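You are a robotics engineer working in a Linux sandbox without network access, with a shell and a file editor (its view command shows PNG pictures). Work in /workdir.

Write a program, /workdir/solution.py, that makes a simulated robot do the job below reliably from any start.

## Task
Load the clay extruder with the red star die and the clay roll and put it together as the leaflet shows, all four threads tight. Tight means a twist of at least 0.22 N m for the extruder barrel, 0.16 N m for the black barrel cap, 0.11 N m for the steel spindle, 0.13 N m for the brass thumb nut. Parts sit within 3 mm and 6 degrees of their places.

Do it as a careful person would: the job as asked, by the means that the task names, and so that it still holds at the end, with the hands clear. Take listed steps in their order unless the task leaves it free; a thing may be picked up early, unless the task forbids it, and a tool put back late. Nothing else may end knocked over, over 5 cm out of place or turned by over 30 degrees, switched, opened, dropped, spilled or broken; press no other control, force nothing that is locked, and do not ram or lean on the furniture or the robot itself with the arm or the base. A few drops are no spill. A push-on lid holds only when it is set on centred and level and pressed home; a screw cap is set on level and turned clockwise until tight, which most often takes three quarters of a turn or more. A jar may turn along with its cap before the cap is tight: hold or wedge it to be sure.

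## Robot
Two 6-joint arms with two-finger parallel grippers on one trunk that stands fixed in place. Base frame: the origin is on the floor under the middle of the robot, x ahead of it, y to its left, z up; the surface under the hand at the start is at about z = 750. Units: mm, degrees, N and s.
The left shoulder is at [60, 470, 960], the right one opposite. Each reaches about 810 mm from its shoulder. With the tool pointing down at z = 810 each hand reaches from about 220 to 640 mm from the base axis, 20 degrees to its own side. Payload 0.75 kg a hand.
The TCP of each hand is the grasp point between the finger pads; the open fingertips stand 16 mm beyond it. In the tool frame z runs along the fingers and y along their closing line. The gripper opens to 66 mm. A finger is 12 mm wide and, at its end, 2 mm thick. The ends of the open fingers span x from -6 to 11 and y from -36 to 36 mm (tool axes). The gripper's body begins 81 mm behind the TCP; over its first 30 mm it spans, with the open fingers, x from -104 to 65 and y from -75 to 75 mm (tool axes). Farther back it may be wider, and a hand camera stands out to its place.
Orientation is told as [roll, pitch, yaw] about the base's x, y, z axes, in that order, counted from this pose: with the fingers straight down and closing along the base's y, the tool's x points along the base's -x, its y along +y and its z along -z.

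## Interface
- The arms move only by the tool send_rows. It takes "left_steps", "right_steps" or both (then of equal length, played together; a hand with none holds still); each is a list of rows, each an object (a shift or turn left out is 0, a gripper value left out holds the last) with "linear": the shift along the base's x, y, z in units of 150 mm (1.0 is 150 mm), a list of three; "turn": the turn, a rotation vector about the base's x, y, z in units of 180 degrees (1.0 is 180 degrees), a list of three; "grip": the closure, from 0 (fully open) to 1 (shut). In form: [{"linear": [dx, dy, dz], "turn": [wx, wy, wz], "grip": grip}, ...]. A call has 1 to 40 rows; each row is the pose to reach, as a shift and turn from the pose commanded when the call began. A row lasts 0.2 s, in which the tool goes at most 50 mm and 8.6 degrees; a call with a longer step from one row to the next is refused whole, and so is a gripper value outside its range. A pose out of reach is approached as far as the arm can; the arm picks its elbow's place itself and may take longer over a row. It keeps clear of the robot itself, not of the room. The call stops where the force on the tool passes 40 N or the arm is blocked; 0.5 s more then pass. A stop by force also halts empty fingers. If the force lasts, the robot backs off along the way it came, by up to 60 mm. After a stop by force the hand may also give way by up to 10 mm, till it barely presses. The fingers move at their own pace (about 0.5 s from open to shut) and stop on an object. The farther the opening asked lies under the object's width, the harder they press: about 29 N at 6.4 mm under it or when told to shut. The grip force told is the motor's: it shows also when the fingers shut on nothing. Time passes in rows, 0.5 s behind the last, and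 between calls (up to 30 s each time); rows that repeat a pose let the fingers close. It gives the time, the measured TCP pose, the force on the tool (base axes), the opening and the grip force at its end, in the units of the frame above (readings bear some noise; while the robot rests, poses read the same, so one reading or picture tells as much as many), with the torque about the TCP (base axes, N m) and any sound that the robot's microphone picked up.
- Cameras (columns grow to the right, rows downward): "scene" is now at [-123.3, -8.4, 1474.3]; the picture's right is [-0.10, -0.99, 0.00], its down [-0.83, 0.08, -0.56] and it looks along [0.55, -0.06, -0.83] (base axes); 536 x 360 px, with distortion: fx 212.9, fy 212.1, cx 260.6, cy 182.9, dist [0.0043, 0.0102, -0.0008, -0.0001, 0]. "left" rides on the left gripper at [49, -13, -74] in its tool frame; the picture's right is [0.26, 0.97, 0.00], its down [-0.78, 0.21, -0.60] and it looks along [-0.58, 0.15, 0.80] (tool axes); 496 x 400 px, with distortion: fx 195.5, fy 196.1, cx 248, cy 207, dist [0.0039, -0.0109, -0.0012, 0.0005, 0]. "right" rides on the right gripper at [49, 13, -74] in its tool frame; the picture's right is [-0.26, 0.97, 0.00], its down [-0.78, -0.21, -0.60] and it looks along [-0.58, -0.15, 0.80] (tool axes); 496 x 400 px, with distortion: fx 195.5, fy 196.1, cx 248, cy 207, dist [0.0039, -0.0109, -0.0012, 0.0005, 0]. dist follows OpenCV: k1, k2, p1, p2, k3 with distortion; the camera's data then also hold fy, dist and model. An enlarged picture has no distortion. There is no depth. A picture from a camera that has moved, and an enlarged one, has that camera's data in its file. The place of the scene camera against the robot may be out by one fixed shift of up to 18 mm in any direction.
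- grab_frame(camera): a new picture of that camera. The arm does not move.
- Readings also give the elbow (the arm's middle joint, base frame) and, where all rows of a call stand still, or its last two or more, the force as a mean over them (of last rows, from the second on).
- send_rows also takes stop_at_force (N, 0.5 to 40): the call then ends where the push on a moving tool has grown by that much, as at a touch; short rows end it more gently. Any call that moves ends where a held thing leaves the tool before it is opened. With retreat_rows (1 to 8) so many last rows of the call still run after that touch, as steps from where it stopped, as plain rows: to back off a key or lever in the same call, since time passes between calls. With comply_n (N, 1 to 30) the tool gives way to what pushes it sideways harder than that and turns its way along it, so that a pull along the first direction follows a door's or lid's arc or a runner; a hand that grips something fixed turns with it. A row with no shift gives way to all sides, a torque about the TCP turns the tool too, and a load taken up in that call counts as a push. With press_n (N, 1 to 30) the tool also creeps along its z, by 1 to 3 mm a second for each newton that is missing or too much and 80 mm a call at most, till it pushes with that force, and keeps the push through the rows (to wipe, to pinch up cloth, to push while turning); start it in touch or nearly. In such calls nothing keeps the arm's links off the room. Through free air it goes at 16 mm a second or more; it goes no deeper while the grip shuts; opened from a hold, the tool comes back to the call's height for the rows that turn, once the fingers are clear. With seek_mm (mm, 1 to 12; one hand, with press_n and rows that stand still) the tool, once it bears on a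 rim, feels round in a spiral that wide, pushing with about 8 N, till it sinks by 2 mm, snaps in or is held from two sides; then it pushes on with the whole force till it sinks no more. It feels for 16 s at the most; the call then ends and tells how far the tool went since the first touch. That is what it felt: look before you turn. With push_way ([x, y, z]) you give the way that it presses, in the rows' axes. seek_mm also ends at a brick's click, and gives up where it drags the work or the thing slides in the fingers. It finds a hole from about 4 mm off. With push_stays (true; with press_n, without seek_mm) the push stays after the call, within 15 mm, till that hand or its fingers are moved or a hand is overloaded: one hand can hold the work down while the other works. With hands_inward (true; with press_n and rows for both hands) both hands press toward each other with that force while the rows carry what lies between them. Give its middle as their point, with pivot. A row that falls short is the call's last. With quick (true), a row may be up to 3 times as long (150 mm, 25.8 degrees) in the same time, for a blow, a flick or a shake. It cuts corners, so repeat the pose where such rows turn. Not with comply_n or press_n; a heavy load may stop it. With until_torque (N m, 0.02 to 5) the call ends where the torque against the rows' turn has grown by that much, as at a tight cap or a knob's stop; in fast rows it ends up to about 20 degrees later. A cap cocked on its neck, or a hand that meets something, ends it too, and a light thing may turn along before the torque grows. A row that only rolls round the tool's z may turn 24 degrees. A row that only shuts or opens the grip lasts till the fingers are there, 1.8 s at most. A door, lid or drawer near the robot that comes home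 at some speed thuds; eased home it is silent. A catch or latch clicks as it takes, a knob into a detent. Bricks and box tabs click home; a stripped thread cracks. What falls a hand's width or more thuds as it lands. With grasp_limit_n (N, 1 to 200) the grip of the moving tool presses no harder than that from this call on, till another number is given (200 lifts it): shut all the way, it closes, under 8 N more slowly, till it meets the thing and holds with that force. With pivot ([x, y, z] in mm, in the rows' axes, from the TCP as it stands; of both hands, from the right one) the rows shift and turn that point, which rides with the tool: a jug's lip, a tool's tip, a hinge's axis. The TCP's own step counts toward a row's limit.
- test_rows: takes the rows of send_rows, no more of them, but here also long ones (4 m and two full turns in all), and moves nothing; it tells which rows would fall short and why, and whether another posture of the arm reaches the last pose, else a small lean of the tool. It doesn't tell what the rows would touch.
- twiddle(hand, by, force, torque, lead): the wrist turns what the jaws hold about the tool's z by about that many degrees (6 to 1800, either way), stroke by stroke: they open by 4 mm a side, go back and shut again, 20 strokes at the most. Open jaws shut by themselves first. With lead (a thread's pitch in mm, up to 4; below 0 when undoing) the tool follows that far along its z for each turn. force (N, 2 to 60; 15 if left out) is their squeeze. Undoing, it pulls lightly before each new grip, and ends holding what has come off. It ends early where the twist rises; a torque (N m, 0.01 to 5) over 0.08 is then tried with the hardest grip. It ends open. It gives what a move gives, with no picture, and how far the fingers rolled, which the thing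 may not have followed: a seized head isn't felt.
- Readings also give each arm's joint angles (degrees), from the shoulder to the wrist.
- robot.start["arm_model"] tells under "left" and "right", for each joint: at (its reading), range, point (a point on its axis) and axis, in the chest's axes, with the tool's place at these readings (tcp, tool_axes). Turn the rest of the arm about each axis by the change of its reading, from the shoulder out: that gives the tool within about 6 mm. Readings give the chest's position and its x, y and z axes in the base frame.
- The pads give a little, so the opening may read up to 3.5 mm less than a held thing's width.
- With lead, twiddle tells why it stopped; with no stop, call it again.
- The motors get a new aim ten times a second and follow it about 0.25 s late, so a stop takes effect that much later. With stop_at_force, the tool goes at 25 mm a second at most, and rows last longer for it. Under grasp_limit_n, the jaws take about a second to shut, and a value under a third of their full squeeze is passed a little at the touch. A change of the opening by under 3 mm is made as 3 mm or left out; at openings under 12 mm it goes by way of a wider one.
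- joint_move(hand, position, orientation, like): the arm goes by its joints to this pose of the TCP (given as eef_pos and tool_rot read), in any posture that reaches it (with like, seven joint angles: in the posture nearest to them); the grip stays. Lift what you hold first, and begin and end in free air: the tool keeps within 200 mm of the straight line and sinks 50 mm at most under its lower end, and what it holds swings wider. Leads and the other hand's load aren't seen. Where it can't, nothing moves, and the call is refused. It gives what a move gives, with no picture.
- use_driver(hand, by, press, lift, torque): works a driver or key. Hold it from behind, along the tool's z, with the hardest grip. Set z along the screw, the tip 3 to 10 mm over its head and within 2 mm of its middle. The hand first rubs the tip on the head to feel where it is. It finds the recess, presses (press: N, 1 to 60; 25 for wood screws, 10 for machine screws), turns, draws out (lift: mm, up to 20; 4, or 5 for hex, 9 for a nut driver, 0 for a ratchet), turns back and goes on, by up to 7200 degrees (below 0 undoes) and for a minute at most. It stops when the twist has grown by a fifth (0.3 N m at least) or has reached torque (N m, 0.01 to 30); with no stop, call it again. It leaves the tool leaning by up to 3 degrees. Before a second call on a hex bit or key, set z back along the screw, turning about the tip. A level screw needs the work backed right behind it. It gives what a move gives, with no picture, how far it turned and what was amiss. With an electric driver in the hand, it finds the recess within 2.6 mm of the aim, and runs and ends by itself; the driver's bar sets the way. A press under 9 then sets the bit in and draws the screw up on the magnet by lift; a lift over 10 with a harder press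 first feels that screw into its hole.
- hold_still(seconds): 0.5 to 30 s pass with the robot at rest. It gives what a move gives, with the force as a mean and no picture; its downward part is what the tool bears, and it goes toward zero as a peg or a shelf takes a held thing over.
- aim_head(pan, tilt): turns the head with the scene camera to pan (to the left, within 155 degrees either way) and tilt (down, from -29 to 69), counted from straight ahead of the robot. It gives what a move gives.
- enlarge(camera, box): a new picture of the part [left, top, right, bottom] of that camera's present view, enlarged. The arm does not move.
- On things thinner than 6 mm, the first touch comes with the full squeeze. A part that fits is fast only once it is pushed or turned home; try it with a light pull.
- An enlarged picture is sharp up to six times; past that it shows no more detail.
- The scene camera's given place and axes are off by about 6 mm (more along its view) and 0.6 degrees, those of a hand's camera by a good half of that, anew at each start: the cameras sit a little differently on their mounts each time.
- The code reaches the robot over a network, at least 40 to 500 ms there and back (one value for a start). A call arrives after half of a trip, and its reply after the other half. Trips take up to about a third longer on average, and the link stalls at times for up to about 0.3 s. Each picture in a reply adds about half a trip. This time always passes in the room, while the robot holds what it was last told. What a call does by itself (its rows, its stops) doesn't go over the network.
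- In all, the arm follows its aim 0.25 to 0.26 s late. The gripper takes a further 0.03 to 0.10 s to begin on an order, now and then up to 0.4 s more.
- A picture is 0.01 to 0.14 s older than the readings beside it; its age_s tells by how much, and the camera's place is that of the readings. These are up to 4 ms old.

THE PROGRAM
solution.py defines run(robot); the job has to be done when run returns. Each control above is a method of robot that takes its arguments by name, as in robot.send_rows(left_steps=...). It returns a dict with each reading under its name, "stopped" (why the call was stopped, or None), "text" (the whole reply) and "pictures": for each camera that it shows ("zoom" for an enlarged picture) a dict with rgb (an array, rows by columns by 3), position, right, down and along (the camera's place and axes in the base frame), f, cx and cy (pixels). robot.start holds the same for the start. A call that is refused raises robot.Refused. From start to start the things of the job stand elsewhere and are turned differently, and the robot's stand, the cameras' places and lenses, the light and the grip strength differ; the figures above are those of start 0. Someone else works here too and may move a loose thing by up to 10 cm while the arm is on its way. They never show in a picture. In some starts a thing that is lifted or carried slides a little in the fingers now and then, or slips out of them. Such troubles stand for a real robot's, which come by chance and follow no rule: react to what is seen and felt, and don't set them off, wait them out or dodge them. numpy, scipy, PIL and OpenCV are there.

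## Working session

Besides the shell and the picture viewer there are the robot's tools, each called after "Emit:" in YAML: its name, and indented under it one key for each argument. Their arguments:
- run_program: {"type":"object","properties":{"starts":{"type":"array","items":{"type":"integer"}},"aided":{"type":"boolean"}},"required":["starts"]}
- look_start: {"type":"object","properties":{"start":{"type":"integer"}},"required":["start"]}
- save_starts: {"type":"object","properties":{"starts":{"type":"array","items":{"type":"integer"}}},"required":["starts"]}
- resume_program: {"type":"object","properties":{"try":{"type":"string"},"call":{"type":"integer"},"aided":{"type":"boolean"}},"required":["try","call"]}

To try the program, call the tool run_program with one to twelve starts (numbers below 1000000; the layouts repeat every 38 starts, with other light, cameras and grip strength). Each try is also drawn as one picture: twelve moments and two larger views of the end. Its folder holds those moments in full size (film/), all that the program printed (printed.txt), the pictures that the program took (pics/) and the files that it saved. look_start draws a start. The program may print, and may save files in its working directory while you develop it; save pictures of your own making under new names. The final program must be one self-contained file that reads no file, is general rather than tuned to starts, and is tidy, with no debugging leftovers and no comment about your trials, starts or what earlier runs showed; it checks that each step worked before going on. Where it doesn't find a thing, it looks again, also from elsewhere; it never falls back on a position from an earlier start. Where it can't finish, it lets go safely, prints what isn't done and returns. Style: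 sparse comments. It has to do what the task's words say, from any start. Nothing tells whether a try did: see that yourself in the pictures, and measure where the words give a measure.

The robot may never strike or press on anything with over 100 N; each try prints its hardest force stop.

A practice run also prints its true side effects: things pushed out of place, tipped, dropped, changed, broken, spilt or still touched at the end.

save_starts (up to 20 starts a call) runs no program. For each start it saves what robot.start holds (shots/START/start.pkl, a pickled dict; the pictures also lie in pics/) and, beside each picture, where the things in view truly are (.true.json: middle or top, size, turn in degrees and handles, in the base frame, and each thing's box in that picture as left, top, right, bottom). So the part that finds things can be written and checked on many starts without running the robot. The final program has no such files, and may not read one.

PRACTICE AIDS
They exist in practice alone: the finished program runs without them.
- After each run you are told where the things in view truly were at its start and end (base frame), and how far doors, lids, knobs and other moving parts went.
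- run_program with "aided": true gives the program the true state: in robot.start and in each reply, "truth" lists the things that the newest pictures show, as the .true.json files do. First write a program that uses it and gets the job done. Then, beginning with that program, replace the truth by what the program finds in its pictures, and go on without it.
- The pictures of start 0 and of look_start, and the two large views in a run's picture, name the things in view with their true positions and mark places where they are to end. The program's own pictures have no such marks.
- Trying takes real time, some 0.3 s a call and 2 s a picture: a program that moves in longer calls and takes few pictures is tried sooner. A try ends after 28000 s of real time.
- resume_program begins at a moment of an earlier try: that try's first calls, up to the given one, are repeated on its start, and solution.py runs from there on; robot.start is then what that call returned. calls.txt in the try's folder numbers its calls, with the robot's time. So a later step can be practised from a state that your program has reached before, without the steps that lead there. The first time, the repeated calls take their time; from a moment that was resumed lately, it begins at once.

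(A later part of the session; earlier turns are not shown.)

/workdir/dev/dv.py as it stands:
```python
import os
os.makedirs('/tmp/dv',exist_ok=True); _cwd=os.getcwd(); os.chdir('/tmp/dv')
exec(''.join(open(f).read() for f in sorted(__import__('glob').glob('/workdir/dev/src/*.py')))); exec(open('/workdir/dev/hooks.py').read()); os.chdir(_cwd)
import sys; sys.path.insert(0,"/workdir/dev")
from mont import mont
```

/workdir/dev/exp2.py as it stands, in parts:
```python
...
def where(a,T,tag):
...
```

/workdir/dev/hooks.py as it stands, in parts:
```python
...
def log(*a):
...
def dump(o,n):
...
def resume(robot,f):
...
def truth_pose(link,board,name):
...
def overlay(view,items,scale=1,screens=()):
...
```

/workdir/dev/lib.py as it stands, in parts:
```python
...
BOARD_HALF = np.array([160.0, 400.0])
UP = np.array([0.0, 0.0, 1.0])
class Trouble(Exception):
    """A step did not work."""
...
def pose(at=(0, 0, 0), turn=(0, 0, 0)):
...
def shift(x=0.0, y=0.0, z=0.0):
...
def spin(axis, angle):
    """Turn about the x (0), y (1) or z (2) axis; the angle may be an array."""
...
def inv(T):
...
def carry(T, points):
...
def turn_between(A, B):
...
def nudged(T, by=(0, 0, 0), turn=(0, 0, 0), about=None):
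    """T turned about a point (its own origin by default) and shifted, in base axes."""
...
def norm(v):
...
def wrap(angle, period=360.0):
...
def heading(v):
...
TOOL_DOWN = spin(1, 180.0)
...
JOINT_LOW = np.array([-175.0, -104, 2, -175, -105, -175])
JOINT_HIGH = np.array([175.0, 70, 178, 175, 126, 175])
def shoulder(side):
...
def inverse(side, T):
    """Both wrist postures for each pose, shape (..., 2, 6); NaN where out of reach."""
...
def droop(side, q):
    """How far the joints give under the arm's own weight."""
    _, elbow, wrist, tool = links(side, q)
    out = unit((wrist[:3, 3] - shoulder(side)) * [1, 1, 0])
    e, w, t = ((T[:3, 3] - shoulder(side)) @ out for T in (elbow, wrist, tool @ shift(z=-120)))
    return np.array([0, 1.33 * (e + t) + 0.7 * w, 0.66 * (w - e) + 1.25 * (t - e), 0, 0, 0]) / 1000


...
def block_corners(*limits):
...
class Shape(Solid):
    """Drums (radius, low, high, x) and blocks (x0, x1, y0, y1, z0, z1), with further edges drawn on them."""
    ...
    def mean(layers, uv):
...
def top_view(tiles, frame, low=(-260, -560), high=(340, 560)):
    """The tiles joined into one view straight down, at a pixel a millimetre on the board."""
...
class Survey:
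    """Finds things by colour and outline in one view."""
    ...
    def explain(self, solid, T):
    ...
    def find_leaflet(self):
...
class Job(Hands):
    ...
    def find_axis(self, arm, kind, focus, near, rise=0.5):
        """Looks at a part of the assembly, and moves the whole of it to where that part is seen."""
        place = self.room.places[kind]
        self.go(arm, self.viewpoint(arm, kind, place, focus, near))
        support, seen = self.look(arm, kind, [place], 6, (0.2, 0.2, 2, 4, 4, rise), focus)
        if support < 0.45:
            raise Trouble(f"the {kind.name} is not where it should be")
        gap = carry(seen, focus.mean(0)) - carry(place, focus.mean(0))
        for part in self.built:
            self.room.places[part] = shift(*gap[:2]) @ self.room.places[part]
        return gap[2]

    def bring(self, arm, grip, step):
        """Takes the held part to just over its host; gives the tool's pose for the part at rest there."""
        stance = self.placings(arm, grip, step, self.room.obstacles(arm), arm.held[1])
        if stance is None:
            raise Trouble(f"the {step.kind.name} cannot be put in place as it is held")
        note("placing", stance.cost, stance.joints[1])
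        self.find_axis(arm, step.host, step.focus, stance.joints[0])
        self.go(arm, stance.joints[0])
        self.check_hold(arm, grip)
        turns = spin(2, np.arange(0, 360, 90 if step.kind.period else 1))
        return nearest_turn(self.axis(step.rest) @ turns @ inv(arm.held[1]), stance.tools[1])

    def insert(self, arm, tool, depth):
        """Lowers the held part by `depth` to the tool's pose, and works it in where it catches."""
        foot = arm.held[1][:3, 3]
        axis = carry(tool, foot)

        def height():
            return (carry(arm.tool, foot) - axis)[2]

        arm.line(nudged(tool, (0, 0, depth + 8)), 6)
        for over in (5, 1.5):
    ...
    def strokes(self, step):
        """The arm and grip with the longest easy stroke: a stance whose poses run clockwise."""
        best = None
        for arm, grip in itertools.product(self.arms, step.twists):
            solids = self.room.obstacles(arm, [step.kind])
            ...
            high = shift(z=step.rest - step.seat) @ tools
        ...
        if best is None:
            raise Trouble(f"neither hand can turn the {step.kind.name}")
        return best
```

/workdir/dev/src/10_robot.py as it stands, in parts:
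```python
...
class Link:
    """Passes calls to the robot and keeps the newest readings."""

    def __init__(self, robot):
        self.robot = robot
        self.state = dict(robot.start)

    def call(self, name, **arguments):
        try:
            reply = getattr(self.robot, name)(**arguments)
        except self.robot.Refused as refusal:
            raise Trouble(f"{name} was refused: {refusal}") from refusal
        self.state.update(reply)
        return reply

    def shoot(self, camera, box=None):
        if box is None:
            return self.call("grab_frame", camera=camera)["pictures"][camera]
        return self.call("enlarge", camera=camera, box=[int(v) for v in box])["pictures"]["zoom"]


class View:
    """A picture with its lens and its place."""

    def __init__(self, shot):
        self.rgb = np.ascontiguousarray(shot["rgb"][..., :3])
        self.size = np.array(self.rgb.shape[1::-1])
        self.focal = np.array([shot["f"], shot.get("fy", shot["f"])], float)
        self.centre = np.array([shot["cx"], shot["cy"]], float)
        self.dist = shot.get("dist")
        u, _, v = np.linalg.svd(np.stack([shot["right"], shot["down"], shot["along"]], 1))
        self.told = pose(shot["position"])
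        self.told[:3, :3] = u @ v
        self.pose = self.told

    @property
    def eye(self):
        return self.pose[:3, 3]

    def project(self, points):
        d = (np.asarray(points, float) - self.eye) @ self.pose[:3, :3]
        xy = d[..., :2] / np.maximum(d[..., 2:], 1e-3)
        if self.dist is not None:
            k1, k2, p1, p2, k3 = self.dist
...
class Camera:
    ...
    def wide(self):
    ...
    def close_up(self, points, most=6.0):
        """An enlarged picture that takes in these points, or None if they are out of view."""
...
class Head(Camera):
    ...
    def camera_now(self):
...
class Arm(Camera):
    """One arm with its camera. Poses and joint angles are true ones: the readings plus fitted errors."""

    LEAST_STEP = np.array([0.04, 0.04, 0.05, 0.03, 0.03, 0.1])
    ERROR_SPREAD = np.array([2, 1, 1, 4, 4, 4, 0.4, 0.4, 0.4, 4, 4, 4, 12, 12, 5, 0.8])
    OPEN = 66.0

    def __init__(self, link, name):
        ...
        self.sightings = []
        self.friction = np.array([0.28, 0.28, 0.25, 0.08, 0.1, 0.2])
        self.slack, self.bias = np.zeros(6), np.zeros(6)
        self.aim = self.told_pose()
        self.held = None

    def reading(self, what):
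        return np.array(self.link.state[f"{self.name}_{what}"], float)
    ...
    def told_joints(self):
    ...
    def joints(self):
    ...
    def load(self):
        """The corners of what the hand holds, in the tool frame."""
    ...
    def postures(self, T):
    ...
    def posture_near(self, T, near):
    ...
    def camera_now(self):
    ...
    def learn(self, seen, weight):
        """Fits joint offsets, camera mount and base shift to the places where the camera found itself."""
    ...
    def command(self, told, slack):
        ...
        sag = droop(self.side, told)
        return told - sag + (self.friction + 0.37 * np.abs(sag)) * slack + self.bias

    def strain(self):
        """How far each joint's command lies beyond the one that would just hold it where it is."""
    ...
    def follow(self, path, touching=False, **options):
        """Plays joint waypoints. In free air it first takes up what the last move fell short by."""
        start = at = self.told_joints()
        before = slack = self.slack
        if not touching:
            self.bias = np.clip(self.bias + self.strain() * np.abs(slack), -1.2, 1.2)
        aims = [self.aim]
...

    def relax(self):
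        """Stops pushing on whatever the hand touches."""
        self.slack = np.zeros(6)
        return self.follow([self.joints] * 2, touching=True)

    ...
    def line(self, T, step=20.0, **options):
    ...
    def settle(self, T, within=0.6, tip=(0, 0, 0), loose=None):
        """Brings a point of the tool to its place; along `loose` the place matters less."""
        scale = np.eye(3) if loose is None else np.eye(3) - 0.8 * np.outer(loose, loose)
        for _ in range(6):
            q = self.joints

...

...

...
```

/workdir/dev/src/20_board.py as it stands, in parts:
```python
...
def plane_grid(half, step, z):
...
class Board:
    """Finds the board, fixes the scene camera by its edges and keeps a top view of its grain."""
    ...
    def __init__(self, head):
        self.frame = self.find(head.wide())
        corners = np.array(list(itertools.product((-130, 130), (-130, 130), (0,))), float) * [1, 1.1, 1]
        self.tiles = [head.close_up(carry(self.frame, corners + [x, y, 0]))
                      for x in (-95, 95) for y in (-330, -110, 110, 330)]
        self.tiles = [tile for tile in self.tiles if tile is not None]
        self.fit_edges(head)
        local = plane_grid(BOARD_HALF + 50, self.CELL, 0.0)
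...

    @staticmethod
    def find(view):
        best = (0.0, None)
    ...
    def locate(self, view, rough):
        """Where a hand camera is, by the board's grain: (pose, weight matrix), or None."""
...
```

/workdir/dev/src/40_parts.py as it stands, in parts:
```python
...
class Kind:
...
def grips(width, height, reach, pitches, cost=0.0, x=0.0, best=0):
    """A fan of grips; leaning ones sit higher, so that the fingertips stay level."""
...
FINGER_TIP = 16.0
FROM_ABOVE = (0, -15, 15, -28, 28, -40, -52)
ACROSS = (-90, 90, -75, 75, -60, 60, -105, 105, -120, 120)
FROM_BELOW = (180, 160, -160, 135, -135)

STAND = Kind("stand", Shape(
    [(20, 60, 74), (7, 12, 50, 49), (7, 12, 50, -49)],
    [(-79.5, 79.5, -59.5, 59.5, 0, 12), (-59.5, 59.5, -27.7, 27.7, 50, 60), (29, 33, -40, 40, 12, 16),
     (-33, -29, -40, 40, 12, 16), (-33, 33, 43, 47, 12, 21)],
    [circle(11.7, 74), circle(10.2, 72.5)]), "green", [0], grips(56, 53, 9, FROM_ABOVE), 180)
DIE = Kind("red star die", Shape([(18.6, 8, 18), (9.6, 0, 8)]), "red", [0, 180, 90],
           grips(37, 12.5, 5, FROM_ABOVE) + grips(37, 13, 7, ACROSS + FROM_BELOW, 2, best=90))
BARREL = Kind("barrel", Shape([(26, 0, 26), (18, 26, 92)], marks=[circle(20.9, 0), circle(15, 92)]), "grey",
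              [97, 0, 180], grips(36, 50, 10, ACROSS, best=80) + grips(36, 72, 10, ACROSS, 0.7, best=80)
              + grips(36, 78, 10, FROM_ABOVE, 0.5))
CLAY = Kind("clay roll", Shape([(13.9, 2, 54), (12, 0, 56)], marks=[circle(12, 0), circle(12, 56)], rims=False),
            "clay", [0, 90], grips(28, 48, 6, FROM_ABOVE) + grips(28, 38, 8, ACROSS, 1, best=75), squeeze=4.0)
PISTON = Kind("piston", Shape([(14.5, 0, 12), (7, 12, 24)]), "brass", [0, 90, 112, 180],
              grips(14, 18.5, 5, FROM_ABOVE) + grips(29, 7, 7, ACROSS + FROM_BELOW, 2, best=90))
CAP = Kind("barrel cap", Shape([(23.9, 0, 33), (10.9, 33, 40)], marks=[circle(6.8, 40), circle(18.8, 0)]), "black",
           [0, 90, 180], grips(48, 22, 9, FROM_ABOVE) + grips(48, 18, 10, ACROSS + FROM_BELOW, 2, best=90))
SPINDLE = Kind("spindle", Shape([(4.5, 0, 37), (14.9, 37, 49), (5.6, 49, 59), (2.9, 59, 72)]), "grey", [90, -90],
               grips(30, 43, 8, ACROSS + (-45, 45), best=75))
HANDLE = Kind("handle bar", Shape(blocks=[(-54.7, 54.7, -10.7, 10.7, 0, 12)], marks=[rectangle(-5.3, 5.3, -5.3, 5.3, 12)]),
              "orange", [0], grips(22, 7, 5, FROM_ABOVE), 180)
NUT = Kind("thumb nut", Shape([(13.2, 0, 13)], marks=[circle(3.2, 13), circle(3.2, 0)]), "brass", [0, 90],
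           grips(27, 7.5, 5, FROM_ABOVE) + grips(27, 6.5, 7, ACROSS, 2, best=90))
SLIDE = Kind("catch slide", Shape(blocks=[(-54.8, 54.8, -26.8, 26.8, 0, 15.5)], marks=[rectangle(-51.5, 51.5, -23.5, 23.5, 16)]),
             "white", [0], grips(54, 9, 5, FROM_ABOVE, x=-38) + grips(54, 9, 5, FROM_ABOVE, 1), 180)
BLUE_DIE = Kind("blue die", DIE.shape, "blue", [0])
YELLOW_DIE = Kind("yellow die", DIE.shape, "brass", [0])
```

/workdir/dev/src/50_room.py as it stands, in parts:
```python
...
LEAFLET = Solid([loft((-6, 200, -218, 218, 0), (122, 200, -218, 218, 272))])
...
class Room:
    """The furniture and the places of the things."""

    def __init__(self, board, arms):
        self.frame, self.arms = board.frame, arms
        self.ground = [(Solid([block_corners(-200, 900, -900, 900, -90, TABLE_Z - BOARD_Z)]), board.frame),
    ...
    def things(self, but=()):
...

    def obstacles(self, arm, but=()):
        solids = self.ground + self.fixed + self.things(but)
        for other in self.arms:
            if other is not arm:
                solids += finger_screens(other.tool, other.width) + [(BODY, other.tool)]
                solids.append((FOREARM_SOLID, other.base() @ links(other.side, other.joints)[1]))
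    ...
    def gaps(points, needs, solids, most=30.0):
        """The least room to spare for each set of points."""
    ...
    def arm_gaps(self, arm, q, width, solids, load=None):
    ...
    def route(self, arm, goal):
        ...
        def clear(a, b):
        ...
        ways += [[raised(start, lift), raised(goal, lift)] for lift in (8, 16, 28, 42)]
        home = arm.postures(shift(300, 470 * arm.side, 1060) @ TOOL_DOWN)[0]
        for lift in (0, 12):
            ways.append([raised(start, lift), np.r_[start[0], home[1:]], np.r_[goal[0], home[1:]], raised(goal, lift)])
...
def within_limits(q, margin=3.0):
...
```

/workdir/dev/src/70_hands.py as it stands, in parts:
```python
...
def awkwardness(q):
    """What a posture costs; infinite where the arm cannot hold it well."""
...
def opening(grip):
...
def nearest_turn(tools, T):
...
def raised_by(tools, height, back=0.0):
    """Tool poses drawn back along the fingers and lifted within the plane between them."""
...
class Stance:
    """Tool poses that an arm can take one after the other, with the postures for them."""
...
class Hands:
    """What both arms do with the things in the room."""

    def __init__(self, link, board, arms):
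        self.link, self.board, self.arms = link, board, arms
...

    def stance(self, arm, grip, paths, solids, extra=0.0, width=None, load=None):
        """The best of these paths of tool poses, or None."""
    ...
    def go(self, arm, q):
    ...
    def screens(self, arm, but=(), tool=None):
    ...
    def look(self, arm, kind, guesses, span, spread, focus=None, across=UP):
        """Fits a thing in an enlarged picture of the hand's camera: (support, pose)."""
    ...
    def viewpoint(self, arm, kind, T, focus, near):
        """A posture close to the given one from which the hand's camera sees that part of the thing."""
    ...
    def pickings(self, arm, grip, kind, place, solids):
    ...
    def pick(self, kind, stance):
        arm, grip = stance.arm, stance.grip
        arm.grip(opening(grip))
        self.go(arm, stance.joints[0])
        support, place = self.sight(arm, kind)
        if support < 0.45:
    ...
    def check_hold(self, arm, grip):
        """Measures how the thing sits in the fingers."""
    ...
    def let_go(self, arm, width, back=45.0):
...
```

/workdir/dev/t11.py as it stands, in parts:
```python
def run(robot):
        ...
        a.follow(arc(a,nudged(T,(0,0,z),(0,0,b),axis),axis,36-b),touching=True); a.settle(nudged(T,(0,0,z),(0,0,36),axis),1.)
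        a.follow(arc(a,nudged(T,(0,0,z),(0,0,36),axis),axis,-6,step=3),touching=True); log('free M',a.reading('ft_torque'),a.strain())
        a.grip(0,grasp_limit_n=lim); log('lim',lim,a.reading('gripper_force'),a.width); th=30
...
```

```bash
cd /workdir/dev
python3 - <<'E'
s=open('src/10_robot.py').read()
s=s.replace("        self.friction = np.array([0.28, 0.28, 0.25, 0.08, 0.1, 0.2])\n","")
s=s.replace("    ERROR_SPREAD","    FRICTION = np.array([0.25, 0.27, 0.17, 0.08, 0.08, 0.15])\n    ERROR_SPREAD",1)
s=s.replace("(self.friction + 0.37","(self.FRICTION + 0.37")
s=s.replace("        before = slack = self.slack\n","        slack = np.zeros(6)\n").replace("self.strain() * np.abs(slack)","self.strain() * np.abs(self.slack)").replace("start = at = self.told_joints()\n        slack = np.zeros(6)\n","at, slack = self.told_joints(), np.zeros(6)\n")
a=s.index('''                return reply
        if not touching:
            turned_back'''); b=s.index("    def relax(")
s=s[:a]+"                break\n        return reply\n\n"+s[b:]
s=s.replace('''        self.slack = np.zeros(6)
        return self.follow([self.joints] * 2''','''        return self.follow([self.joints] * 2''')
s=s.replace("LEAST_STEP = np.array([0.04, 0.04, 0.05, 0.03, 0.03, 0.1])","LEAST_STEP = np.array([0.04, 0.06, 0.08, 0.03, 0.03, 0.1])")
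s=s.replace("0.66 * (w - e) + 1.25 * (t - e), 0, 0, 0]","0.66 * (w - e) + 1.25 * (t - e), 0, 0, 0]")
s=s.replace("for _ in range(6):\n            q = self.joints","for _ in range(5):\n            q = self.joints")
open('src/10_robot.py','w').write(s)

s=open('src/40_parts.py').read()
s=s.replace('''"orange", [0], grips(22, 7, 5, FROM_ABOVE), 180)''','''"orange", [0], grips(22, 7, 5, FROM_ABOVE) + grips(22, 7, 5, LEANING, 2, -18) + grips(22, 7, 5, LEANING, 5, -36), 180)''')
s=s.replace('''grips(54, 9, 5, FROM_ABOVE, x=-38) + grips(54, 9, 5, FROM_ABOVE, 1), 180)''','''grips(54, 10.5, 5, LEANING, x=-46) + grips(54, 9, 5, FROM_ABOVE), 180)''')
s=s.replace("FROM_ABOVE = (0, -15, 15, -28, 28, -40, -52)\n","FROM_ABOVE = (0, -15, 15, -28, 28, -40, -52)\nLEANING = (-28, -40, -52)\n")
s=s.replace('"red", [0, 180, 90]','"red", [0, 180, 90, 42]')
open('src/40_parts.py','w').write(s)
E
python3 - <<'E'
s=open('/workdir/dev/src/70_hands.py').read()
a=s.index('    def __init__(self, link, board, arms):'); b=s.index("    def stance(")
s=s[:a]+'''    def __init__(self, robot):
        self.link = Link(robot)
        self.head = Head(self.link)
        self.arms = Arm(self.link, "left"), Arm(self.link, "right")
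        self.board = self.room = None
        self.built = []

    def start(self):
        for arm in self.arms:
            arm.swing(arm.home)
        self.link.call("aim_head", pan=0, tilt=50)
        self.board = Board(self.head)
        self.room = Room(self.board.frame, self.arms)
        self.survey(self.board.tiles)
        for arm in self.arms:
            self.calibrate(arm)
            self.park(arm)

    def calibrate(self, arm):
        """The hand's camera finds itself over the board from many postures."""
        across = (self.board.frame[1, 3] - shoulder(arm.side)[1]) * -arm.side
        for reach, swing, z, tilt, lean, roll in (
                (400, 35, 950, 0, 0, 0), (480, 50, 940, -25, 0, 70), (430, 25, 930, 10, 15, -80),
                (500, 45, 960, 0, -15, 150), (620, 55, 940, -40, 0, -150), (520, 30, 920, -15, 25, 30),
                (450, 55, 930, -10, -25, -40), (500, 45, 915, 0, 0, -130), (600, 50, 930, -40, -10, 110),
                (560, 45, 950, -55, 0, 175), (540, 35, 940, -35, 0, 0), (470, 45, 950, -20, 10, -10)):
            out = pose(shoulder(arm.side) * [1, 1, 0], (0, 0, -arm.side * (swing + (across - 470) / 12)))
            tool = out @ shift(reach, 0, z) @ spin(1, tilt) @ spin(0, arm.side * lean) @ TOOL_DOWN @ spin(2, arm.side * roll)
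            q = np.clip(arm.postures(tool)[0], JOINT_LOW + 8, JOINT_HIGH - 8)
            if np.isfinite(q).all() and self.room.arm_gaps(arm, q, arm.width, self.room.obstacles(arm))[0] > 14:
                self.go(arm, q)
                arm.rest()
                found = self.board.locate(arm.wide(), len(arm.sightings) < 3)
                note("cal", arm.name, None if found is None else np.r_[turn_between(arm.camera_now(), found[0]), found[0][:3, 3] - arm.camera_now()[:3, 3]])
                if found is not None:
                    arm.learn(*found)
        if len(arm.sightings) < 5:
            raise Trouble(f"the {arm.name} camera cannot find itself over the board")

    def survey(self, tiles=None):
        """Finds all the loose things, and at first the stand and the leaflet too."""
        if tiles is None:
            for arm in self.arms:
                self.park(arm)
            tiles = self.board.tiles_of(self.head)
        survey = Survey(self.room, top_view(tiles, self.board.frame), self.board.colour)
        if not self.built:
            survey.find_leaflet()
        for kind in self.built:
            survey.explain(kind.shape, self.room.places[kind])
        for kind in Survey.ORDER:
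            if kind not in self.built:
                score, place = survey.find(kind, self.room.places.pop(kind, None))
                note("survey", kind, score, place)
                if score > 0.25:
                    self.room.places[kind] = place
                    survey.explain(kind.shape, place)
        self.built = self.built or [STAND]

    def park(self, arm):
        if np.abs(arm.joints - arm.home).max() > 8:
            self.go(arm, arm.home)

    def make_way(self, arm):
        for other in self.arms:
            if other is not arm:
                self.park(other)

'''+s[b:]
s=s.replace('''        arm, grip = stance.arm, stance.grip
        arm.grip(opening(grip))
''','''        arm, grip = stance.arm, stance.grip
        self.make_way(arm)
        arm.grip(opening(grip))
''')
s+='''
    def put_down(self, stance):
        arm = stance.arm
        kind, hold = arm.held
        place = stance.tools[-1] @ inv(stance.grip.tool)
        tool = nearest_turn(place @ spin(2, np.arange(0, 360, kind.period or 1)) @ inv(hold), stance.tools[-1])
        self.go(arm, arm.posture_near(nudged(tool, (0, 0, 35)), stance.joints[-1]))
        self.check_hold(arm, stance.grip)
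        arm.line(nudged(tool, (0, 0, 14)), 8)
        arm.settle(nudged(tool, (0, 0, 8)), 1.5, loose=UP)
        for _ in range(3):
            arm.line(nudged(tool, (0, 0, -1.5)), 3, touching=True)
            if arm.tool[2, 3] < tool[2, 3] + 1:
                break
        self.let_go(arm, opening(stance.grip))

    def free_spots(self, kind, count):
        """Places on the board with room around them, handy for both arms."""
        spots = carry(self.board.frame, plane_grid(BOARD_HALF - 35, 25.0, 12.0).reshape(-1, 3))
        solids = self.room.fixed + self.room.things([kind])
        room = self.room.gaps(spots[:, None], 0.0, solids, 120.0) - kind.shape.radius
        reach = np.maximum(*(norm((spots - shoulder(arm.side))[:, :2]) for arm in self.arms))
        cost = np.where(room > 5, reach - 3 * np.minimum(room, 45), np.inf)
        for _ in range(count):
            if np.isfinite(cost).any():
                spot = spots[cost.argmin()]
                cost[norm(spots - spot) < 60] = np.inf
                yield spot - [0, 0, 12]
'''
open('/workdir/dev/src/70_hands.py','w').write(s)
s=open('/workdir/dev/src/20_board.py').read()
s=s.replace('''        corners = np.array(list(itertools.product((-130, 130), (-130, 130), (0,))), float) * [1, 1.1, 1]
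        self.tiles = [head.close_up(carry(self.frame, corners + [x, y, 0]))
                      for x in (-95, 95) for y in (-330, -110, 110, 330)]
        self.tiles = [tile for tile in self.tiles if tile is not None]
''','''        self.tiles = self.tiles_of(head)
''')
s=s.replace('''    @staticmethod
    def find(view):''','''    def tiles_of(self, camera):
        corners = block_corners(-130, 130, -143, 143, 0, 0)
        tiles = [camera.close_up(carry(self.frame, corners + [x, y, 0])) for x in (-95, 95) for y in (-330, -110, 110, 330)]
        return [tile for tile in tiles if tile is not None]

    @staticmethod
    def find(view):''')
open('/workdir/dev/src/20_board.py','w').write(s)
s=open('/workdir/dev/src/50_room.py').read()
s=s.replace("def __init__(self, board, arms):","def __init__(self, frame, arms):").replace("board.frame","frame")
s=s.replace("        home = arm.postures(shift(300, 470 * arm.side, 1060) @ TOOL_DOWN)[0]\n","        home = arm.home\n")
open('/workdir/dev/src/50_room.py','w').write(s)
s=open('/workdir/dev/src/10_robot.py').read()
s=s.replace("        self.held = None\n","        self.held = None\n        self.home = inverse(self.side, shift(300, 470 * self.side, 1040) @ TOOL_DOWN)[0]\n",1)
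open('/workdir/dev/src/10_robot.py','w').write(s)
E
cat > src/80_job.py <<'E'


# ---------------------------------------------------------------- the job

class Step:
    """Heights are those of the part's foot over the stand's: where it enters, is let go and ends."""

    def __init__(self, kind, focus, entry, rest, seat, torque=0.0, twists=()):
        self.kind, self.focus = kind, block_corners(*focus)
        self.entry, self.rest, self.seat = entry, rest, seat
        self.torque, self.twists = torque, twists
        self.period = 90 if kind is HANDLE else kind.period


LEAD = 2.0
SLIDE_END = pose((0, -12, 12), (0, 0, 90))
STAND_TOP = block_corners(-35, 35, -30, 30, 55, 76)
SQUARE = Kind("spindle", Shape([(14.9, 37, 49), (2.9, 59, 72)], [(-5, 5, -5, 5, 49, 59)]), "grey", [])
LEANS = (0, -15, 15, -28, -40, -52, -62, -75, -90)
STEPS = [Step(DIE, (-22, 22, -22, 22, 0, 19), 74, 66, 66),
         Step(BARREL, (-20, 20, -20, 20, 65, 93), 84, 68, 62, 0.22, grips(52, 13, 7, LEANS)),
         Step(CLAY, (-15, 15, -15, 15, 50, 57), 154, 115, 84),
         Step(PISTON, (-15, 15, -15, 15, 10, 25), 154, 142, 140),
         Step(CAP, (-25, 25, -25, 25, 18, 41), 154, 138, 132, 0.16, grips(48, 18, 9, LEANS)),
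         Step(SPINDLE, (-16, 16, -16, 16, 36, 73), 172, 141, 135, 0.11, grips(30, 43.5, 5, LEANS)),
         Step(HANDLE, (-30, 30, -12, 12, 0, 13), 207, 184, 184),
         Step(NUT, (-14, 14, -14, 14, 0, 14), 207, 200, 196, 0.13, grips(27, 7.5, 5, LEANS)),
         Step(SLIDE, (-56, 56, -28, 28, 0, 17), 16, 12, 12)]
STEP_OF = {step.kind: step for step in STEPS}
HOSTS = {DIE: STAND, BARREL: DIE, CLAY: BARREL, PISTON: BARREL, CAP: BARREL, SPINDLE: CAP, HANDLE: SPINDLE, NUT: SPINDLE}


class Job(Hands):
    square = 0.0

    def goal(self, kind, height):
        stand = self.room.places[STAND]
        if kind is SLIDE:
            return stand @ SLIDE_END @ shift(z=height - 12)
        return stand @ shift(z=height) @ spin(2, self.square)

    def turned(self, tools, angle):
        centre = self.room.places[STAND][:3, 3]
        return pose(centre) @ spin(2, angle) @ pose(-centre) @ tools

    # ------------------------------------------------------------ planning

    def placings(self, arm, grip, step, hold=None):
        hold = inv(grip.tool) if hold is None else hold
        kind, solids = step.kind, self.room.obstacles(arm, [step.kind])
        places = self.goal(kind, step.rest) @ spin(2, np.arange(0, 360, step.period or 10))
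        tools = places @ inv(hold)
        if kind is SLIDE:
            start = places @ shift(np.where(np.arange(2), 1, 1)[0] * -1 * 0)
            paths = np.array([[place @ shift(x, 0, z) @ inv(hold) for x, z in way] for place, way in zip(places, (
                ((-82, 30), (-82, 0), (-40, 0), (0, 0)), ((-106, 30), (-106, 11), (-50, 11), (0, 0))))])
            return self.stance(arm, grip, np.concatenate([paths, raised_by(tools, 15, 45)[:, None]], 1), solids, (0, 5))
        ending = self.turned(tools, -30) if step.torque else tools
        paths = np.stack([shift(z=step.entry - step.rest + 18) @ tools, tools, ending, raised_by(ending, 20, 45)], 1)
        return self.stance(arm, grip, paths, solids)

    def ways_to_pick(self, kind, place, choices):
        """(cost, stance) for each of the choices (cost, arm, grip) that can take the thing there, best first."""
        ways, solids = [], {arm: self.room.obstacles(arm, [kind], parked=True) + [(kind.shape, place)] for arm in self.arms}
        for cost, arm, grip in choices:
            stance = self.pickings(arm, grip, kind, place, solids[arm])
            if stance is not None:
                ways.append((cost + stance.cost, stance))
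        return sorted(ways, key=lambda way: way[0])

    def plan(self, step):
        """How to take the part, and where to put it down first if it cannot go straight to its place."""
        kind, place = step.kind, self.room.places[step.kind]
        anyhow = [(grip.cost, arm, grip) for arm in self.arms for grip in kind.grips]
        placings = [self.placings(arm, grip, step) for _, arm, grip in anyhow]
        finals = sorted(((s.grip.cost + 2 * s.cost, s.arm, s.grip) for s in placings if s), key=lambda way: way[0])
        if not finals:
            raise Trouble(f"neither hand can put the {kind.name} in its place")
        best = min([(cost, stance, None) for cost, stance in self.ways_to_pick(kind, place, finals)],
                   key=lambda way: way[0], default=(np.inf, None, None))
        firsts = self.ways_to_pick(kind, place, anyhow)[:8] if best[0] > finals[0][0] + 9 else []
        for spot in self.free_spots(kind, 6) if firsts else ():
            for rank, rest in enumerate(kind.rests):
                for yaw in range(0, kind.period or 360, 30) if kind.period or abs(rest[2, 2]) < 0.99 else [0]:
                    between = pose(spot, (0, 0, yaw)) @ rest
                    downs = self.ways_to_pick(kind, between, [(cost, s.arm, s.grip) for cost, s in firsts])
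                    if downs and downs[0][0] + finals[0][0] + 5 + 2 * rank < best[0]:
                        nexts = self.ways_to_pick(kind, between, finals[:6])
                        total = downs[0][0] + 4 + 2 * rank + (nexts[0][0] if nexts else 60)
                        if total < best[0]:
                            down = downs[0][1]
                            best = (total, next(s for _, s in firsts if (s.arm, s.grip) == (down.arm, down.grip)), down)
        if best[1] is None:
            raise Trouble(f"neither hand can take the {kind.name}")
        note("plan", kind, best[0], finals[0][0], best[1].arm.name, best[1].grip.pitch, best[1].grip.point, best[2] and best[2].tools[-1][:3, 3])
        return best[1:]

    def strokes(self, step):
        """The arm and grip with the longest easy stroke: a stance whose poses run clockwise."""
        best = None
        for arm, grip in itertools.product(self.arms, step.twists):
            solids = self.room.obstacles(arm, [step.kind], parked=True)
            tools = self.goal(step.kind, step.seat) @ spin(2, -np.arange(0, 360, 5)) @ grip.tool
            high = shift(z=step.rest - step.seat) @ tools
            for q, upper, away in zip(*(arm.postures(T).swapaxes(0, 1) for T in (tools, high, raised_by(high, 20, 45)))):
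                cost = np.maximum.reduce([awkwardness(q), awkwardness(upper), awkwardness(away)])
                cost[~(np.abs(np.roll(q, -1, 0) - q).max(1) < 14)] = np.inf
                good = np.isfinite(cost)
                if good.any():
                    cost[good] += np.where(self.room.arm_gaps(arm, q[good], opening(grip), solids) > 0.5, 0, np.inf)
                for count in (25, 19, 15, 11, 8, 6):
                    runs = (np.arange(72)[:, None] + np.arange(count)) % 72
                    total = cost[runs].max(1) + grip.cost / 2 + 45 / count
                    if total.min() < (np.inf if best is None else best.cost):
                        run = runs[total.argmin()]
                        best = Stance(arm, grip, total.min(), tools[run], q[run])
        if best is None:
            raise Trouble(f"neither hand can turn the {step.kind.name}")
        note("strokes", best.arm.name, best.grip.pitch, best.cost, 5 * len(best.tools) - 5, best.joints[0], best.joints[-1])
        return best

    # ------------------------------------------------------------ looking at the assembly

    def find_axis(self, arm, kind, near, rise=0.5):
        """Looks at a part of the assembly and moves the whole to where that is seen; gives its height's error."""
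        place, focus = self.room.places[kind], STAND_TOP if kind is STAND else STEP_OF[kind].focus
        self.go(arm, self.viewpoint(arm, kind, place, focus, near))
        guesses = [place @ shift(z=z) for z in ((0, -rise, rise) if rise > 1 else (0,))]
        support, seen = self.look(arm, kind, guesses, 6, (0.2, 0.2, 2, 4, 4, rise), focus)
        if support < 0.45:
            raise Trouble(f"the {kind.name} is not where it should be")
        gap = carry(seen, focus.mean(0)) - carry(place, focus.mean(0))
        for part in self.built:
            self.room.places[part] = shift(*gap[:2]) @ self.room.places[part]
        return gap[2]

    def find_square(self, arm):
        place = self.room.places[SPINDLE]
        self.room.places[SQUARE] = self.room.places.pop(SPINDLE)
        support, seen = self.look(arm, SQUARE, [place @ spin(2, yaw) for yaw in range(0, 90, 5)], 2, (0.2, 0.2, 8, 1, 1, 0.5))
        self.room.places[SPINDLE] = self.room.places.pop(SQUARE)
        if support < 0.45:
            raise Trouble("the spindle's square is not to be seen")
        self.square = heading((inv(self.room.places[STAND]) @ seen)[:3, 0])

    # ------------------------------------------------------------ putting in

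    def bring(self, arm, grip, step):
        """Takes the held part to just over its host; gives the tool's pose for the part at rest there."""
        stance = self.placings(arm, grip, step, arm.held[1])
        if stance is None:
            raise Trouble(f"the {step.kind.name} cannot be put in place as it is held")
        note("placing", stance.cost, stance.joints[1])
        self.find_axis(arm, HOSTS[step.kind], stance.joints[0])
        self.go(arm, stance.joints[0])
        self.check_hold(arm, grip)
        turns = spin(2, np.arange(0, 360, step.period or 1))
        return nearest_turn(self.goal(step.kind, step.rest) @ turns @ inv(arm.held[1]), stance.tools[1])

    def insert(self, arm, tool, depth):
        """Lowers the held part by `depth` to the tool's pose, and works it in where it catches."""
        foot = arm.held[1][:3, 3]
        axis = carry(tool, foot)

        def height():
            return (carry(arm.tool, foot) - axis)[2]

        arm.line(nudged(tool, (0, 0, depth + 8)), 6)
        arm.line(nudged(tool, (0, 0, depth + 4)), 3)
        arm.settle(nudged(tool, (0, 0, depth + 2.5)), 0.7, foot, UP)
        note("over", carry(arm.tool, foot) - axis, turn_between(tool, arm.tool))
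        catches = 0
        while catches < 7:
            start = height()
            if catches:
                turns = np.linspace(0, 4 * np.pi, 21)[1:]
                sway = (0.8 + 0.55 * catches) * np.sqrt(np.abs(np.sin(turns / 4)))
                poses = [nudged(tool, (r * np.cos(a), r * np.sin(a), max(start - 5, -4)), (0, 0, 3.5 * np.sin(a / 2)), axis)
                         for a, r in zip(turns, sway)]
            else:
                poses = [nudged(tool, (0, 0, z)) for z in np.linspace(start, max(start - 7, -3), 4)[1:]]
            q = arm.joints
            arm.follow([arm.posture_near(T, q) for T in poses], touching=True)
            note("down", catches, carry(arm.tool, foot) - axis, turn_between(tool, arm.tool), arm.reading("force"))
            if height() < 1.2:
                break
            catches = 0 if start - height() > 1.5 else catches + 1
        return height()

    def swing_path(self, arm, tool, angles, sink=0.0):
        """Postures for the tool turned about the assembly's axis, as far as the arm can follow."""
        path = [arm.joints]
        for T in self.turned(shift(z=-sink) @ tool, np.array(angles, float)):
            q = arm.posture_near(T, path[-1])
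            if not (within_limits(q) and abs(q[4]) > 9 and q[2] > 17):
                break
            path.append(q)
        return path

    def twist(self, arm, tool, angle, **options):
        """Turns the held part clockwise with a light push; gives how far, and whether the torque stopped it."""
        before = arm.tool
        reply = arm.follow(self.swing_path(arm, tool, -np.linspace(0, angle, int(angle / 4) + 2)[1:], 2.5), True, **options)
        return wrap(heading(before[:3, 1]) - heading(arm.tool[:3, 1])), bool(reply["stopped"])

    def screw(self, step):
        kind, stance = step.kind, self.strokes(step)
        arm, grip, span = stance.arm, stance.grip, 5.0 * (len(stance.tools) - 1)
        self.make_way(arm)
        arm.grip(opening(grip))
        start = inv(self.goal(kind, step.seat)) @ stance.tools[0]
        height = (inv(self.room.places[STAND]) @ self.room.places[kind])[2, 3]
        height += self.find_axis(arm, kind, stance.joints[0], 2.0)
        note("height", height, truth(self, kind))
        tool = self.goal(kind, height) @ start
        self.go(arm, arm.posture_near(raised_by(tool, 20, 45), stance.joints[0]))
        arm.line(raised_by(tool, 5, 5), 8)
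        total = 0.0
        while total < 3000:
            arm.settle(tool, 1.5)
            arm.grip(0)
            if abs(arm.width - grip.width + 1.5) > 4:
                raise Trouble(f"the {kind.name} is not between the fingers")
            angle, stopped = self.twist(arm, tool, span, until_torque=0.8 * step.torque + 0.04)
            total += angle
            note("stroke", total, stopped, arm.width, arm.reading("ft_torque")[2], arm.tool[:3, 3] - self.turned(tool, -angle)[:3, 3], truth(self, kind))
            arm.relax()
            arm.grip(opening(grip))
            height = max(height - LEAD * angle / 360, step.seat)
            tool = self.goal(kind, height) @ start
            arm.follow(self.swing_path(arm, tool, np.linspace(-angle, 0, int(abs(angle) / 6) + 2)), True)
            if stopped and self.snug(arm, grip, tool) > step.torque:
                break
        self.room.places[kind] = self.goal(kind, height)
        self.let_go(arm, opening(grip))
        note("screwed", total, height + self.find_axis(arm, kind, arm.joints, 2.0), truth(self, kind))

    def snug(self, arm, grip, tool):
        """A short hard twist; gives the torque that it met."""
        arm.settle(tool, 1.5)
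        arm.follow(self.swing_path(arm, tool, (-2, -4, -6)), True)
        arm.rest(1)
        free = arm.reading("ft_torque")[2]
        arm.grip(0)
        arm.follow(self.swing_path(arm, tool, (-8, -10, -12, -13)), True)
        arm.rest(1)
        torque = arm.reading("ft_torque")[2] - free
        note("snug", free, torque, arm.strain())
        arm.relax()
        arm.grip(opening(grip))
        arm.follow(self.swing_path(arm, tool, (-8, -4, 0)), True)
        return torque

    def push_slide(self, arm, grip, step):
        stance = self.placings(arm, grip, step, arm.held[1])
        if stance is None:
            raise Trouble("the slide cannot be put in place as it is held")
        stand = self.room.places[STAND]
        focus = block_corners(-62, 62, -62, 62, 0, 22)
        self.go(arm, self.viewpoint(arm, STAND, stand, focus, stance.joints[0]))
        support, seen = self.look(arm, STAND, [stand @ spin(2, yaw) for yaw in (0, -2, 2, -4, 4)], 6, (0.2, 0.2, 3, 4, 4, 0.5), focus)
        if support < 0.4:
            raise Trouble("the stand's rails are not to be seen")
        for part in self.built:
            self.room.places[part] = seen @ inv(stand) @ self.room.places[part]
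        self.go(arm, stance.joints[0])
        self.check_hold(arm, grip)
        stance = self.placings(arm, grip, step, arm.held[1]) or stance
        arm.line(nudged(stance.tools[1], (0, 0, 10)), 6)
        arm.settle(nudged(stance.tools[1], (0, 0, 7)), 0.8, loose=UP)
        arm.line(nudged(stance.tools[1], (0, 0, 1.5)), 3)
        end = stance.tools[3]
        lift = max(stance.tools[1][2, 3] - end[2, 3], 1.5)
        back = -3 * seen[:3, 1] * (lift > 5)
        for part in np.linspace(0, 1, 6)[1:]:
            arm.line(nudged(end, (stance.tools[1][:3, 3] - end[:3, 3]) * (1 - part) * [1, 1, 0] + back * part + UP * lift), 6)
            note("slide", (inv(seen) @ arm.tool @ arm.held[1])[:3, 3], arm.reading("force"))
        arm.line(nudged(end, back), 3, touching=True)
        arm.line(nudged(end, 2.5 * seen[:3, 1]), 2, touching=True)
        note("slide", (inv(seen) @ arm.tool @ arm.held[1])[:3, 3], arm.reading("force"))

    def do(self, step):
        kind = step.kind
        while True:
            self.survey()
            taking, down = self.plan(step)
            arm, grip = taking.arm, taking.grip
            self.pick(kind, taking)
            if down is None:
                break
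            self.put_down(down)
        if kind is SLIDE:
            self.push_slide(arm, grip, step)
            height = step.seat
        else:
            tool = self.bring(arm, grip, step)
            left = self.insert(arm, tool, step.entry - step.rest)
            note("rest", step.rest + left, truth(self, kind))
            height = step.seat
            if step.torque:
                height = step.rest + left
                note("first", self.twist(arm, shift(z=left) @ tool, 60), truth(self, kind))
        self.let_go(arm, opening(grip))
        self.room.places[kind] = self.goal(kind, height) if not kind.period else self.room.places[kind]
        self.built.append(kind)
        note("placed", truth(self, kind))
        if step.torque:
            self.screw(step)
        if kind is SPINDLE:
            self.find_square(next(arm for arm in self.arms if np.abs(arm.joints - arm.home).max() > 8))
E
python3 - <<'E'
s=open('/workdir/dev/src/80_job.py').read()
s=s.replace("            start = places @ shift(np.where(np.arange(2), 1, 1)[0] * -1 * 0)\n","")
s=s.replace("kind, solids = step.kind, self.room.obstacles(arm, [step.kind])","kind, solids = step.kind, self.room.obstacles(arm, [step.kind], parked=True)")
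open('/workdir/dev/src/80_job.py','w').write(s)
s=open('/workdir/dev/src/50_room.py').read()
s=s.replace("def obstacles(self, arm, but=()):","def obstacles(self, arm, but=(), parked=False):").replace("            if other is not arm:\n                solids += finger","            if other is not arm and not parked:\n                solids += finger")
open('/workdir/dev/src/50_room.py','w').write(s)
E
cat > dev.py <<'E'
NAMES={STAND:'extruder stand',DIE:'red star die',BARREL:'extruder barrel',CLAY:'red clay roll',PISTON:'brass piston',CAP:'black barrel cap',SPINDLE:'steel spindle',HANDLE:'orange handle bar',NUT:'brass thumb nut',SLIDE:'white catch slide',BLUE_DIE:'blue round die',YELLOW_DIE:'yellow square die'}
JOB=[None]; PICS=[0]; _SV=[]
def true_place(link,board,kind):
    t=link.truth[NAMES[kind]]; T=truth_pose(link,board,NAMES[kind])
    if kind is SLIDE: T=T@spin(2,90)
    tilt=t.get('tilt',0)
    if tilt>60: T=T@spin(1,-tilt if kind is SPINDLE else tilt)
    return T@pose(-kind.shape.middle)
def truth(h,kind,cam='scene'):
    if not h.link.robot.start.get('truth'): return ''
    h.link.truth.pop(NAMES[kind],None); h.link.shoot(cam); t=h.link.truth.get(NAMES[kind]); s=h.link.truth['extruder stand']
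    return 'unseen' if t is None else f"T({t['centre'][0]-s['centre'][0]:.0f},{t['centre'][1]-s['centre'][1]:.0f}) z{t['foot_top_z'][0]-760:.0f}-{t['foot_top_z'][1]-760:.0f} yaw{t['yaw']:.0f} tilt{t['tilt']}"
def note(*a):
    h=JOB[0]
    if a[0]=='survey':
        k,sc,T=a[1:]; d=''
        if T is not None and NAMES[k] in getattr(h.link,'truth',{}):
            e=norm((carry(T,k.shape.middle)-carry(true_place(h.link,h.board,k),k.shape.middle))); d=f'[{e:.0f}]' if e>4 else ''
        _SV.append(f"{k.name.split()[-1][:3]}{sc:.2f}{d}"); return
    if _SV: log('survey',*_SV); _SV.clear()
    log(f"{getattr(h.link,'count',0)}|{h.link.state['time_s']:.0f}" if h else '',*[x.name if isinstance(x,Kind) else x for x in a])
def snap(view,items,tag,screens=()):
    cv2.imwrite(f'v{PICS[0]:03d}_{tag}.jpg',overlay(view,items,screens=screens)[...,::-1]); PICS[0]+=1
_look=Hands.look
def _l(self,arm,kind,guesses,*a,**k):
    sh=arm.close_up; got=[]
    arm.close_up=lambda *p,**q:(got.append(sh(*p,**q)),got[-1])[1]
    try: s,T=_look(self,arm,kind,guesses,*a,**k)
    finally: del arm.close_up
    note('look',f'v{PICS[0]}',kind,round(s,2),turn_between(guesses[0],T).round(1),(carry(T,kind.shape.middle)-carry(guesses[0],kind.shape.middle)).round(1))
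    if got and got[0] is not None:
        sc=self.screens(arm,[kind]); snap(got[0],[(kind.shape,T)],kind.name.split()[-1],sc)
        v=copy.copy(got[0]); [v.__dict__.pop(n,None) for n in ('shading','fields')]; dump((v,sc,kind,guesses,a,k,s,T),f'v{PICS[0]-1:03d}.pkl')
    return s,T
Hands.look=_l
_Sinit=Survey.__init__
def _si(self,room,view,wood):
    _Sinit(self,room,view,wood); cv2.imwrite(f'v{PICS[0]:03d}_survey.jpg',view.rgb[...,::-1]); dump((copy.copy(view).__dict__.__class__({k:v for k,v in view.__dict__.items() if k not in('shading','fields')}),wood,room.frame,list(room.fixed),dict(room.places),list(JOB[0].built) if JOB[0] else [],getattr(JOB[0].link,'truth',None) if JOB[0] else None),f's{PICS[0]:03d}.pkl'); PICS[0]+=1
Survey.__init__=_si
def save(h,name): dump((h.link,h),name+'.pkl'); note('SAVED',name)
def cont(robot,f):
    h=resume(robot,'/workdir/runs/'+f+'.pkl')[1]; JOB[0]=h; return h
E
cat > t15.py <<'E'
def run(robot):
    h=JOB[0]=Job(robot); h.start(); save(h,'start')
    for step in STEPS:
        h.do(step); save(h,step.kind.name.split()[-1])
E
cat > sim.py <<'E'
exec(open('/workdir/dev/dv.py').read()); exec(open('/workdir/dev/dev.py').read())
import glob,json
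def fake(s):
    """A job on the true layout with ideal arms."""
    st=pickle.load(open(f'/workdir/shots/{s}/start.pkl','rb')); rb=type('R',(),{'start':st})
    h=Job(rb); h.link.truth={}
    for g in glob.glob(f'/workdir/shots/{s}/pics/*.true.json'):
        T=json.load(open(g))
        for t in (T if isinstance(T,list) else T['things']): h.link.truth.setdefault(t['name'],t)
    b=h.link.truth['extruder ware board']; h.board=type('B',(),{'frame':pose([*b['centre'][:2],760],(0,0,b['yaw']+90))})
    h.room=Room(h.board.frame,h.arms); h.built=[STAND]
    l=h.link.truth.get('extruder leaflet'); h.room.fixed.append((LEAFLET,pose([*l['centre'][:2],750],(0,0,l['yaw']+90))@shift(-68) if l else h.board.frame@shift(205,0,-10)))
    for k in NAMES:
        if NAMES[k] in h.link.truth: h.room.places[k]=true_place(h.link,h.board,k)
    return h
if __name__=='__main__':
  note=lambda *a:None
  for s in eval(sys.argv[1]):
    h=fake(s); o=[]; t0=time.time()
    for step in STEPS:
        k=step.kind; r=k.name.split()[-1][:3]+':'
        try:
            if k not in h.room.places: raise Trouble('unseen')
            if k is HANDLE: h.square=float(sys.argv[2]) if len(sys.argv)>2 else 0.
            for n in range(3):
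                t,d=h.plan(step); r+=f"{t.arm.name[0]}{t.grip.pitch}"+(f"x{t.grip.point[0]:.0f}" if t.grip.point[0] else '')+f"({t.cost:.0f}"
                if d is None: r+=f",{h.placings(t.arm,t.grip,step).cost:.0f})"; break
                r+=')>'; h.room.places[k]=d.tools[-1]@inv(d.grip.tool)
            if step.torque: h.room.places[k]=h.goal(k,step.seat); w=h.strokes(step); r+=f"S{w.arm.name[0]}{w.grip.pitch}/{5*len(w.tools)-5}"
        except Trouble as e: r+='!!'+str(e)[:22]
        h.room.places[k]=h.goal(k,step.seat); o.append(r)
    print(s,' '.join(o),round(time.time()-t0),flush=True)
E
(python3 sim.py 0,1,2,3,6,7 > /tmp/o1 2>&1 &  python3 sim.py 8,11,12,13,16,17 > /tmp/o2 2>&1; wait); cat /tmp/o1 /tmp/o2
```

```text
0 die:l-15(2,1) bar:l-90(2,1)Sl-28/120 rol:l-28(2,1) pis:l28(1,2) cap:r-40(2,2)Sl-40/120 spi:r90(1,2)Sl-40/120 bar:r-52(4,2) nut:r-40(3,1)Sl-40/90 sli:r0(1)>r-40x-46(2,2) 7
1 die:l-40(2,1) bar:l-75(1,2)Sr-40/90 rol:r-40(2,1) pis:l-40(3,2) cap:r-28(2,2)Sr-40/90 spi:r-90(1,2)Sr-40/70 bar:r-52(4,2) nut:r-40(3,1)Sr-40/70 sli:l-52x-46(3,2) 4
2 die:l-40(2,1) bar:l-90(2,2)Sr-15/120 rol:l-40(2,2) pis:l-40(3,2) cap:r-15(1,1)Sr-28/120 spi:r-90(1,1)Sr-40/120 bar:r28(1,2) nut:r-28(2,1)Sr-40/120 sli:r-40x-46(3,2) 6
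3 die:l0(1,1) bar:l-90(1,1)Sl0/120 rol:l-15(1,1) pis:l15(1,2) cap:l-15(1,1)Sl-15/120 spi:r90(1)>l-90(1,1)Sl-15/120 bar:r0(2)>l-15(2,1) nut:l-15(2,1)Sl-28/120 sli:l-40x-46(2,2) 18
6 die:l-15(1,1) bar:l-90(1,1)Sl-28/120 rol:l-28(2,1) pis:l28(2,2) cap:r-28(2,2)Sl-40/120 spi:r-90(1,2)Sl-40/120 bar:r-52(4,2) nut:r-40(3,1)Sl-40/90 sli:l0(1)>r-40x-46(2,2) 5
7 die:l-28(2,1) bar:l-90(2,2)Sr-15/120 rol:l-40(2,1) pis:l28(2,2) cap:r-15(1,1)Sr-28/120 spi:r-90(1,1)Sr-40/120 bar:r28(1,2) nut:r-28(3,1)Sr-40/120 sli:!!neither hand can put t 6
8 die:l-15(1,1) bar:l-90(1,1)Sl-28/120 rol:l-28(2,1) pis:l28(2,2) cap:l-40(2,2)Sl-28/90 spi:r60(2)>l-90(1,2)Sl-40/90 bar:r0(1)>l28(2,2) nut:r0(1)>l-28(2,1)Sl-40/90 sli:r0(1)>l-40x-46(2,2) 21
11 die:r-40(2,1) bar:l90(1)>r75(2,1)Sr0/120 rol:r0(1,1) pis:l0(2)>r0(2,1) cap:r0(1,1)Sr0/120 spi:r-90(1,1)Sr0/120 bar:r0(2,1) nut:r0(1,1)Sr0/120 sli:r-40x-46(2,2) 24
12 die:l-28(2,1) bar:l-120(2)>l-90(1,2)Sl-40/90 rol:l-40(2,1) pis:l28(2,3) cap:r-40(2,2)Sl-40/90 spi:r90(1,2)Sl-40/70 bar:l-40(3,2) nut:r-40(3,2)Sl-40/70 sli:r-40x-46(3,2) 6
13 die:l-15(2,1) bar:l-90(1,1)Sl-15/120 rol:l-40(2,1) pis:l15(1,2) cap:l-40(2,2)Sl-28/120 spi:r-60(2,3)Sl-28/120 bar:r15(1)>l15(1,2) nut:r0(1)>l-28(2,1)Sl-40/120 sli:r0(1)>l-40x-46(2,2) 16
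16 die:l-40(2,1) bar:l-90(2,2)Sl-40/50 rol:l-40(2,2) pis:l-40(3,2) cap:r0(1)>l-40(2,2)Sl-90/70 spi:!!neither hand can take  bar:r0(2)>l-52(4,3) nut:l-40(2,2)Sl-52/70 sli:l-40x-46(2,2) 10
17 die:l-15(1,1) bar:l-90(1,1)Sl-15/120 rol:l-15(1,1) pis:l15(2,2) cap:l-40(2,2)Sl-28/120 spi:r-90(6,2)Sl-28/120 bar:r0(2)>l-28(2,1) nut:r0(1)>l-15(2,1)Sl-40/120 sli:r0(1)>l-40x-46(2,2) 16
```

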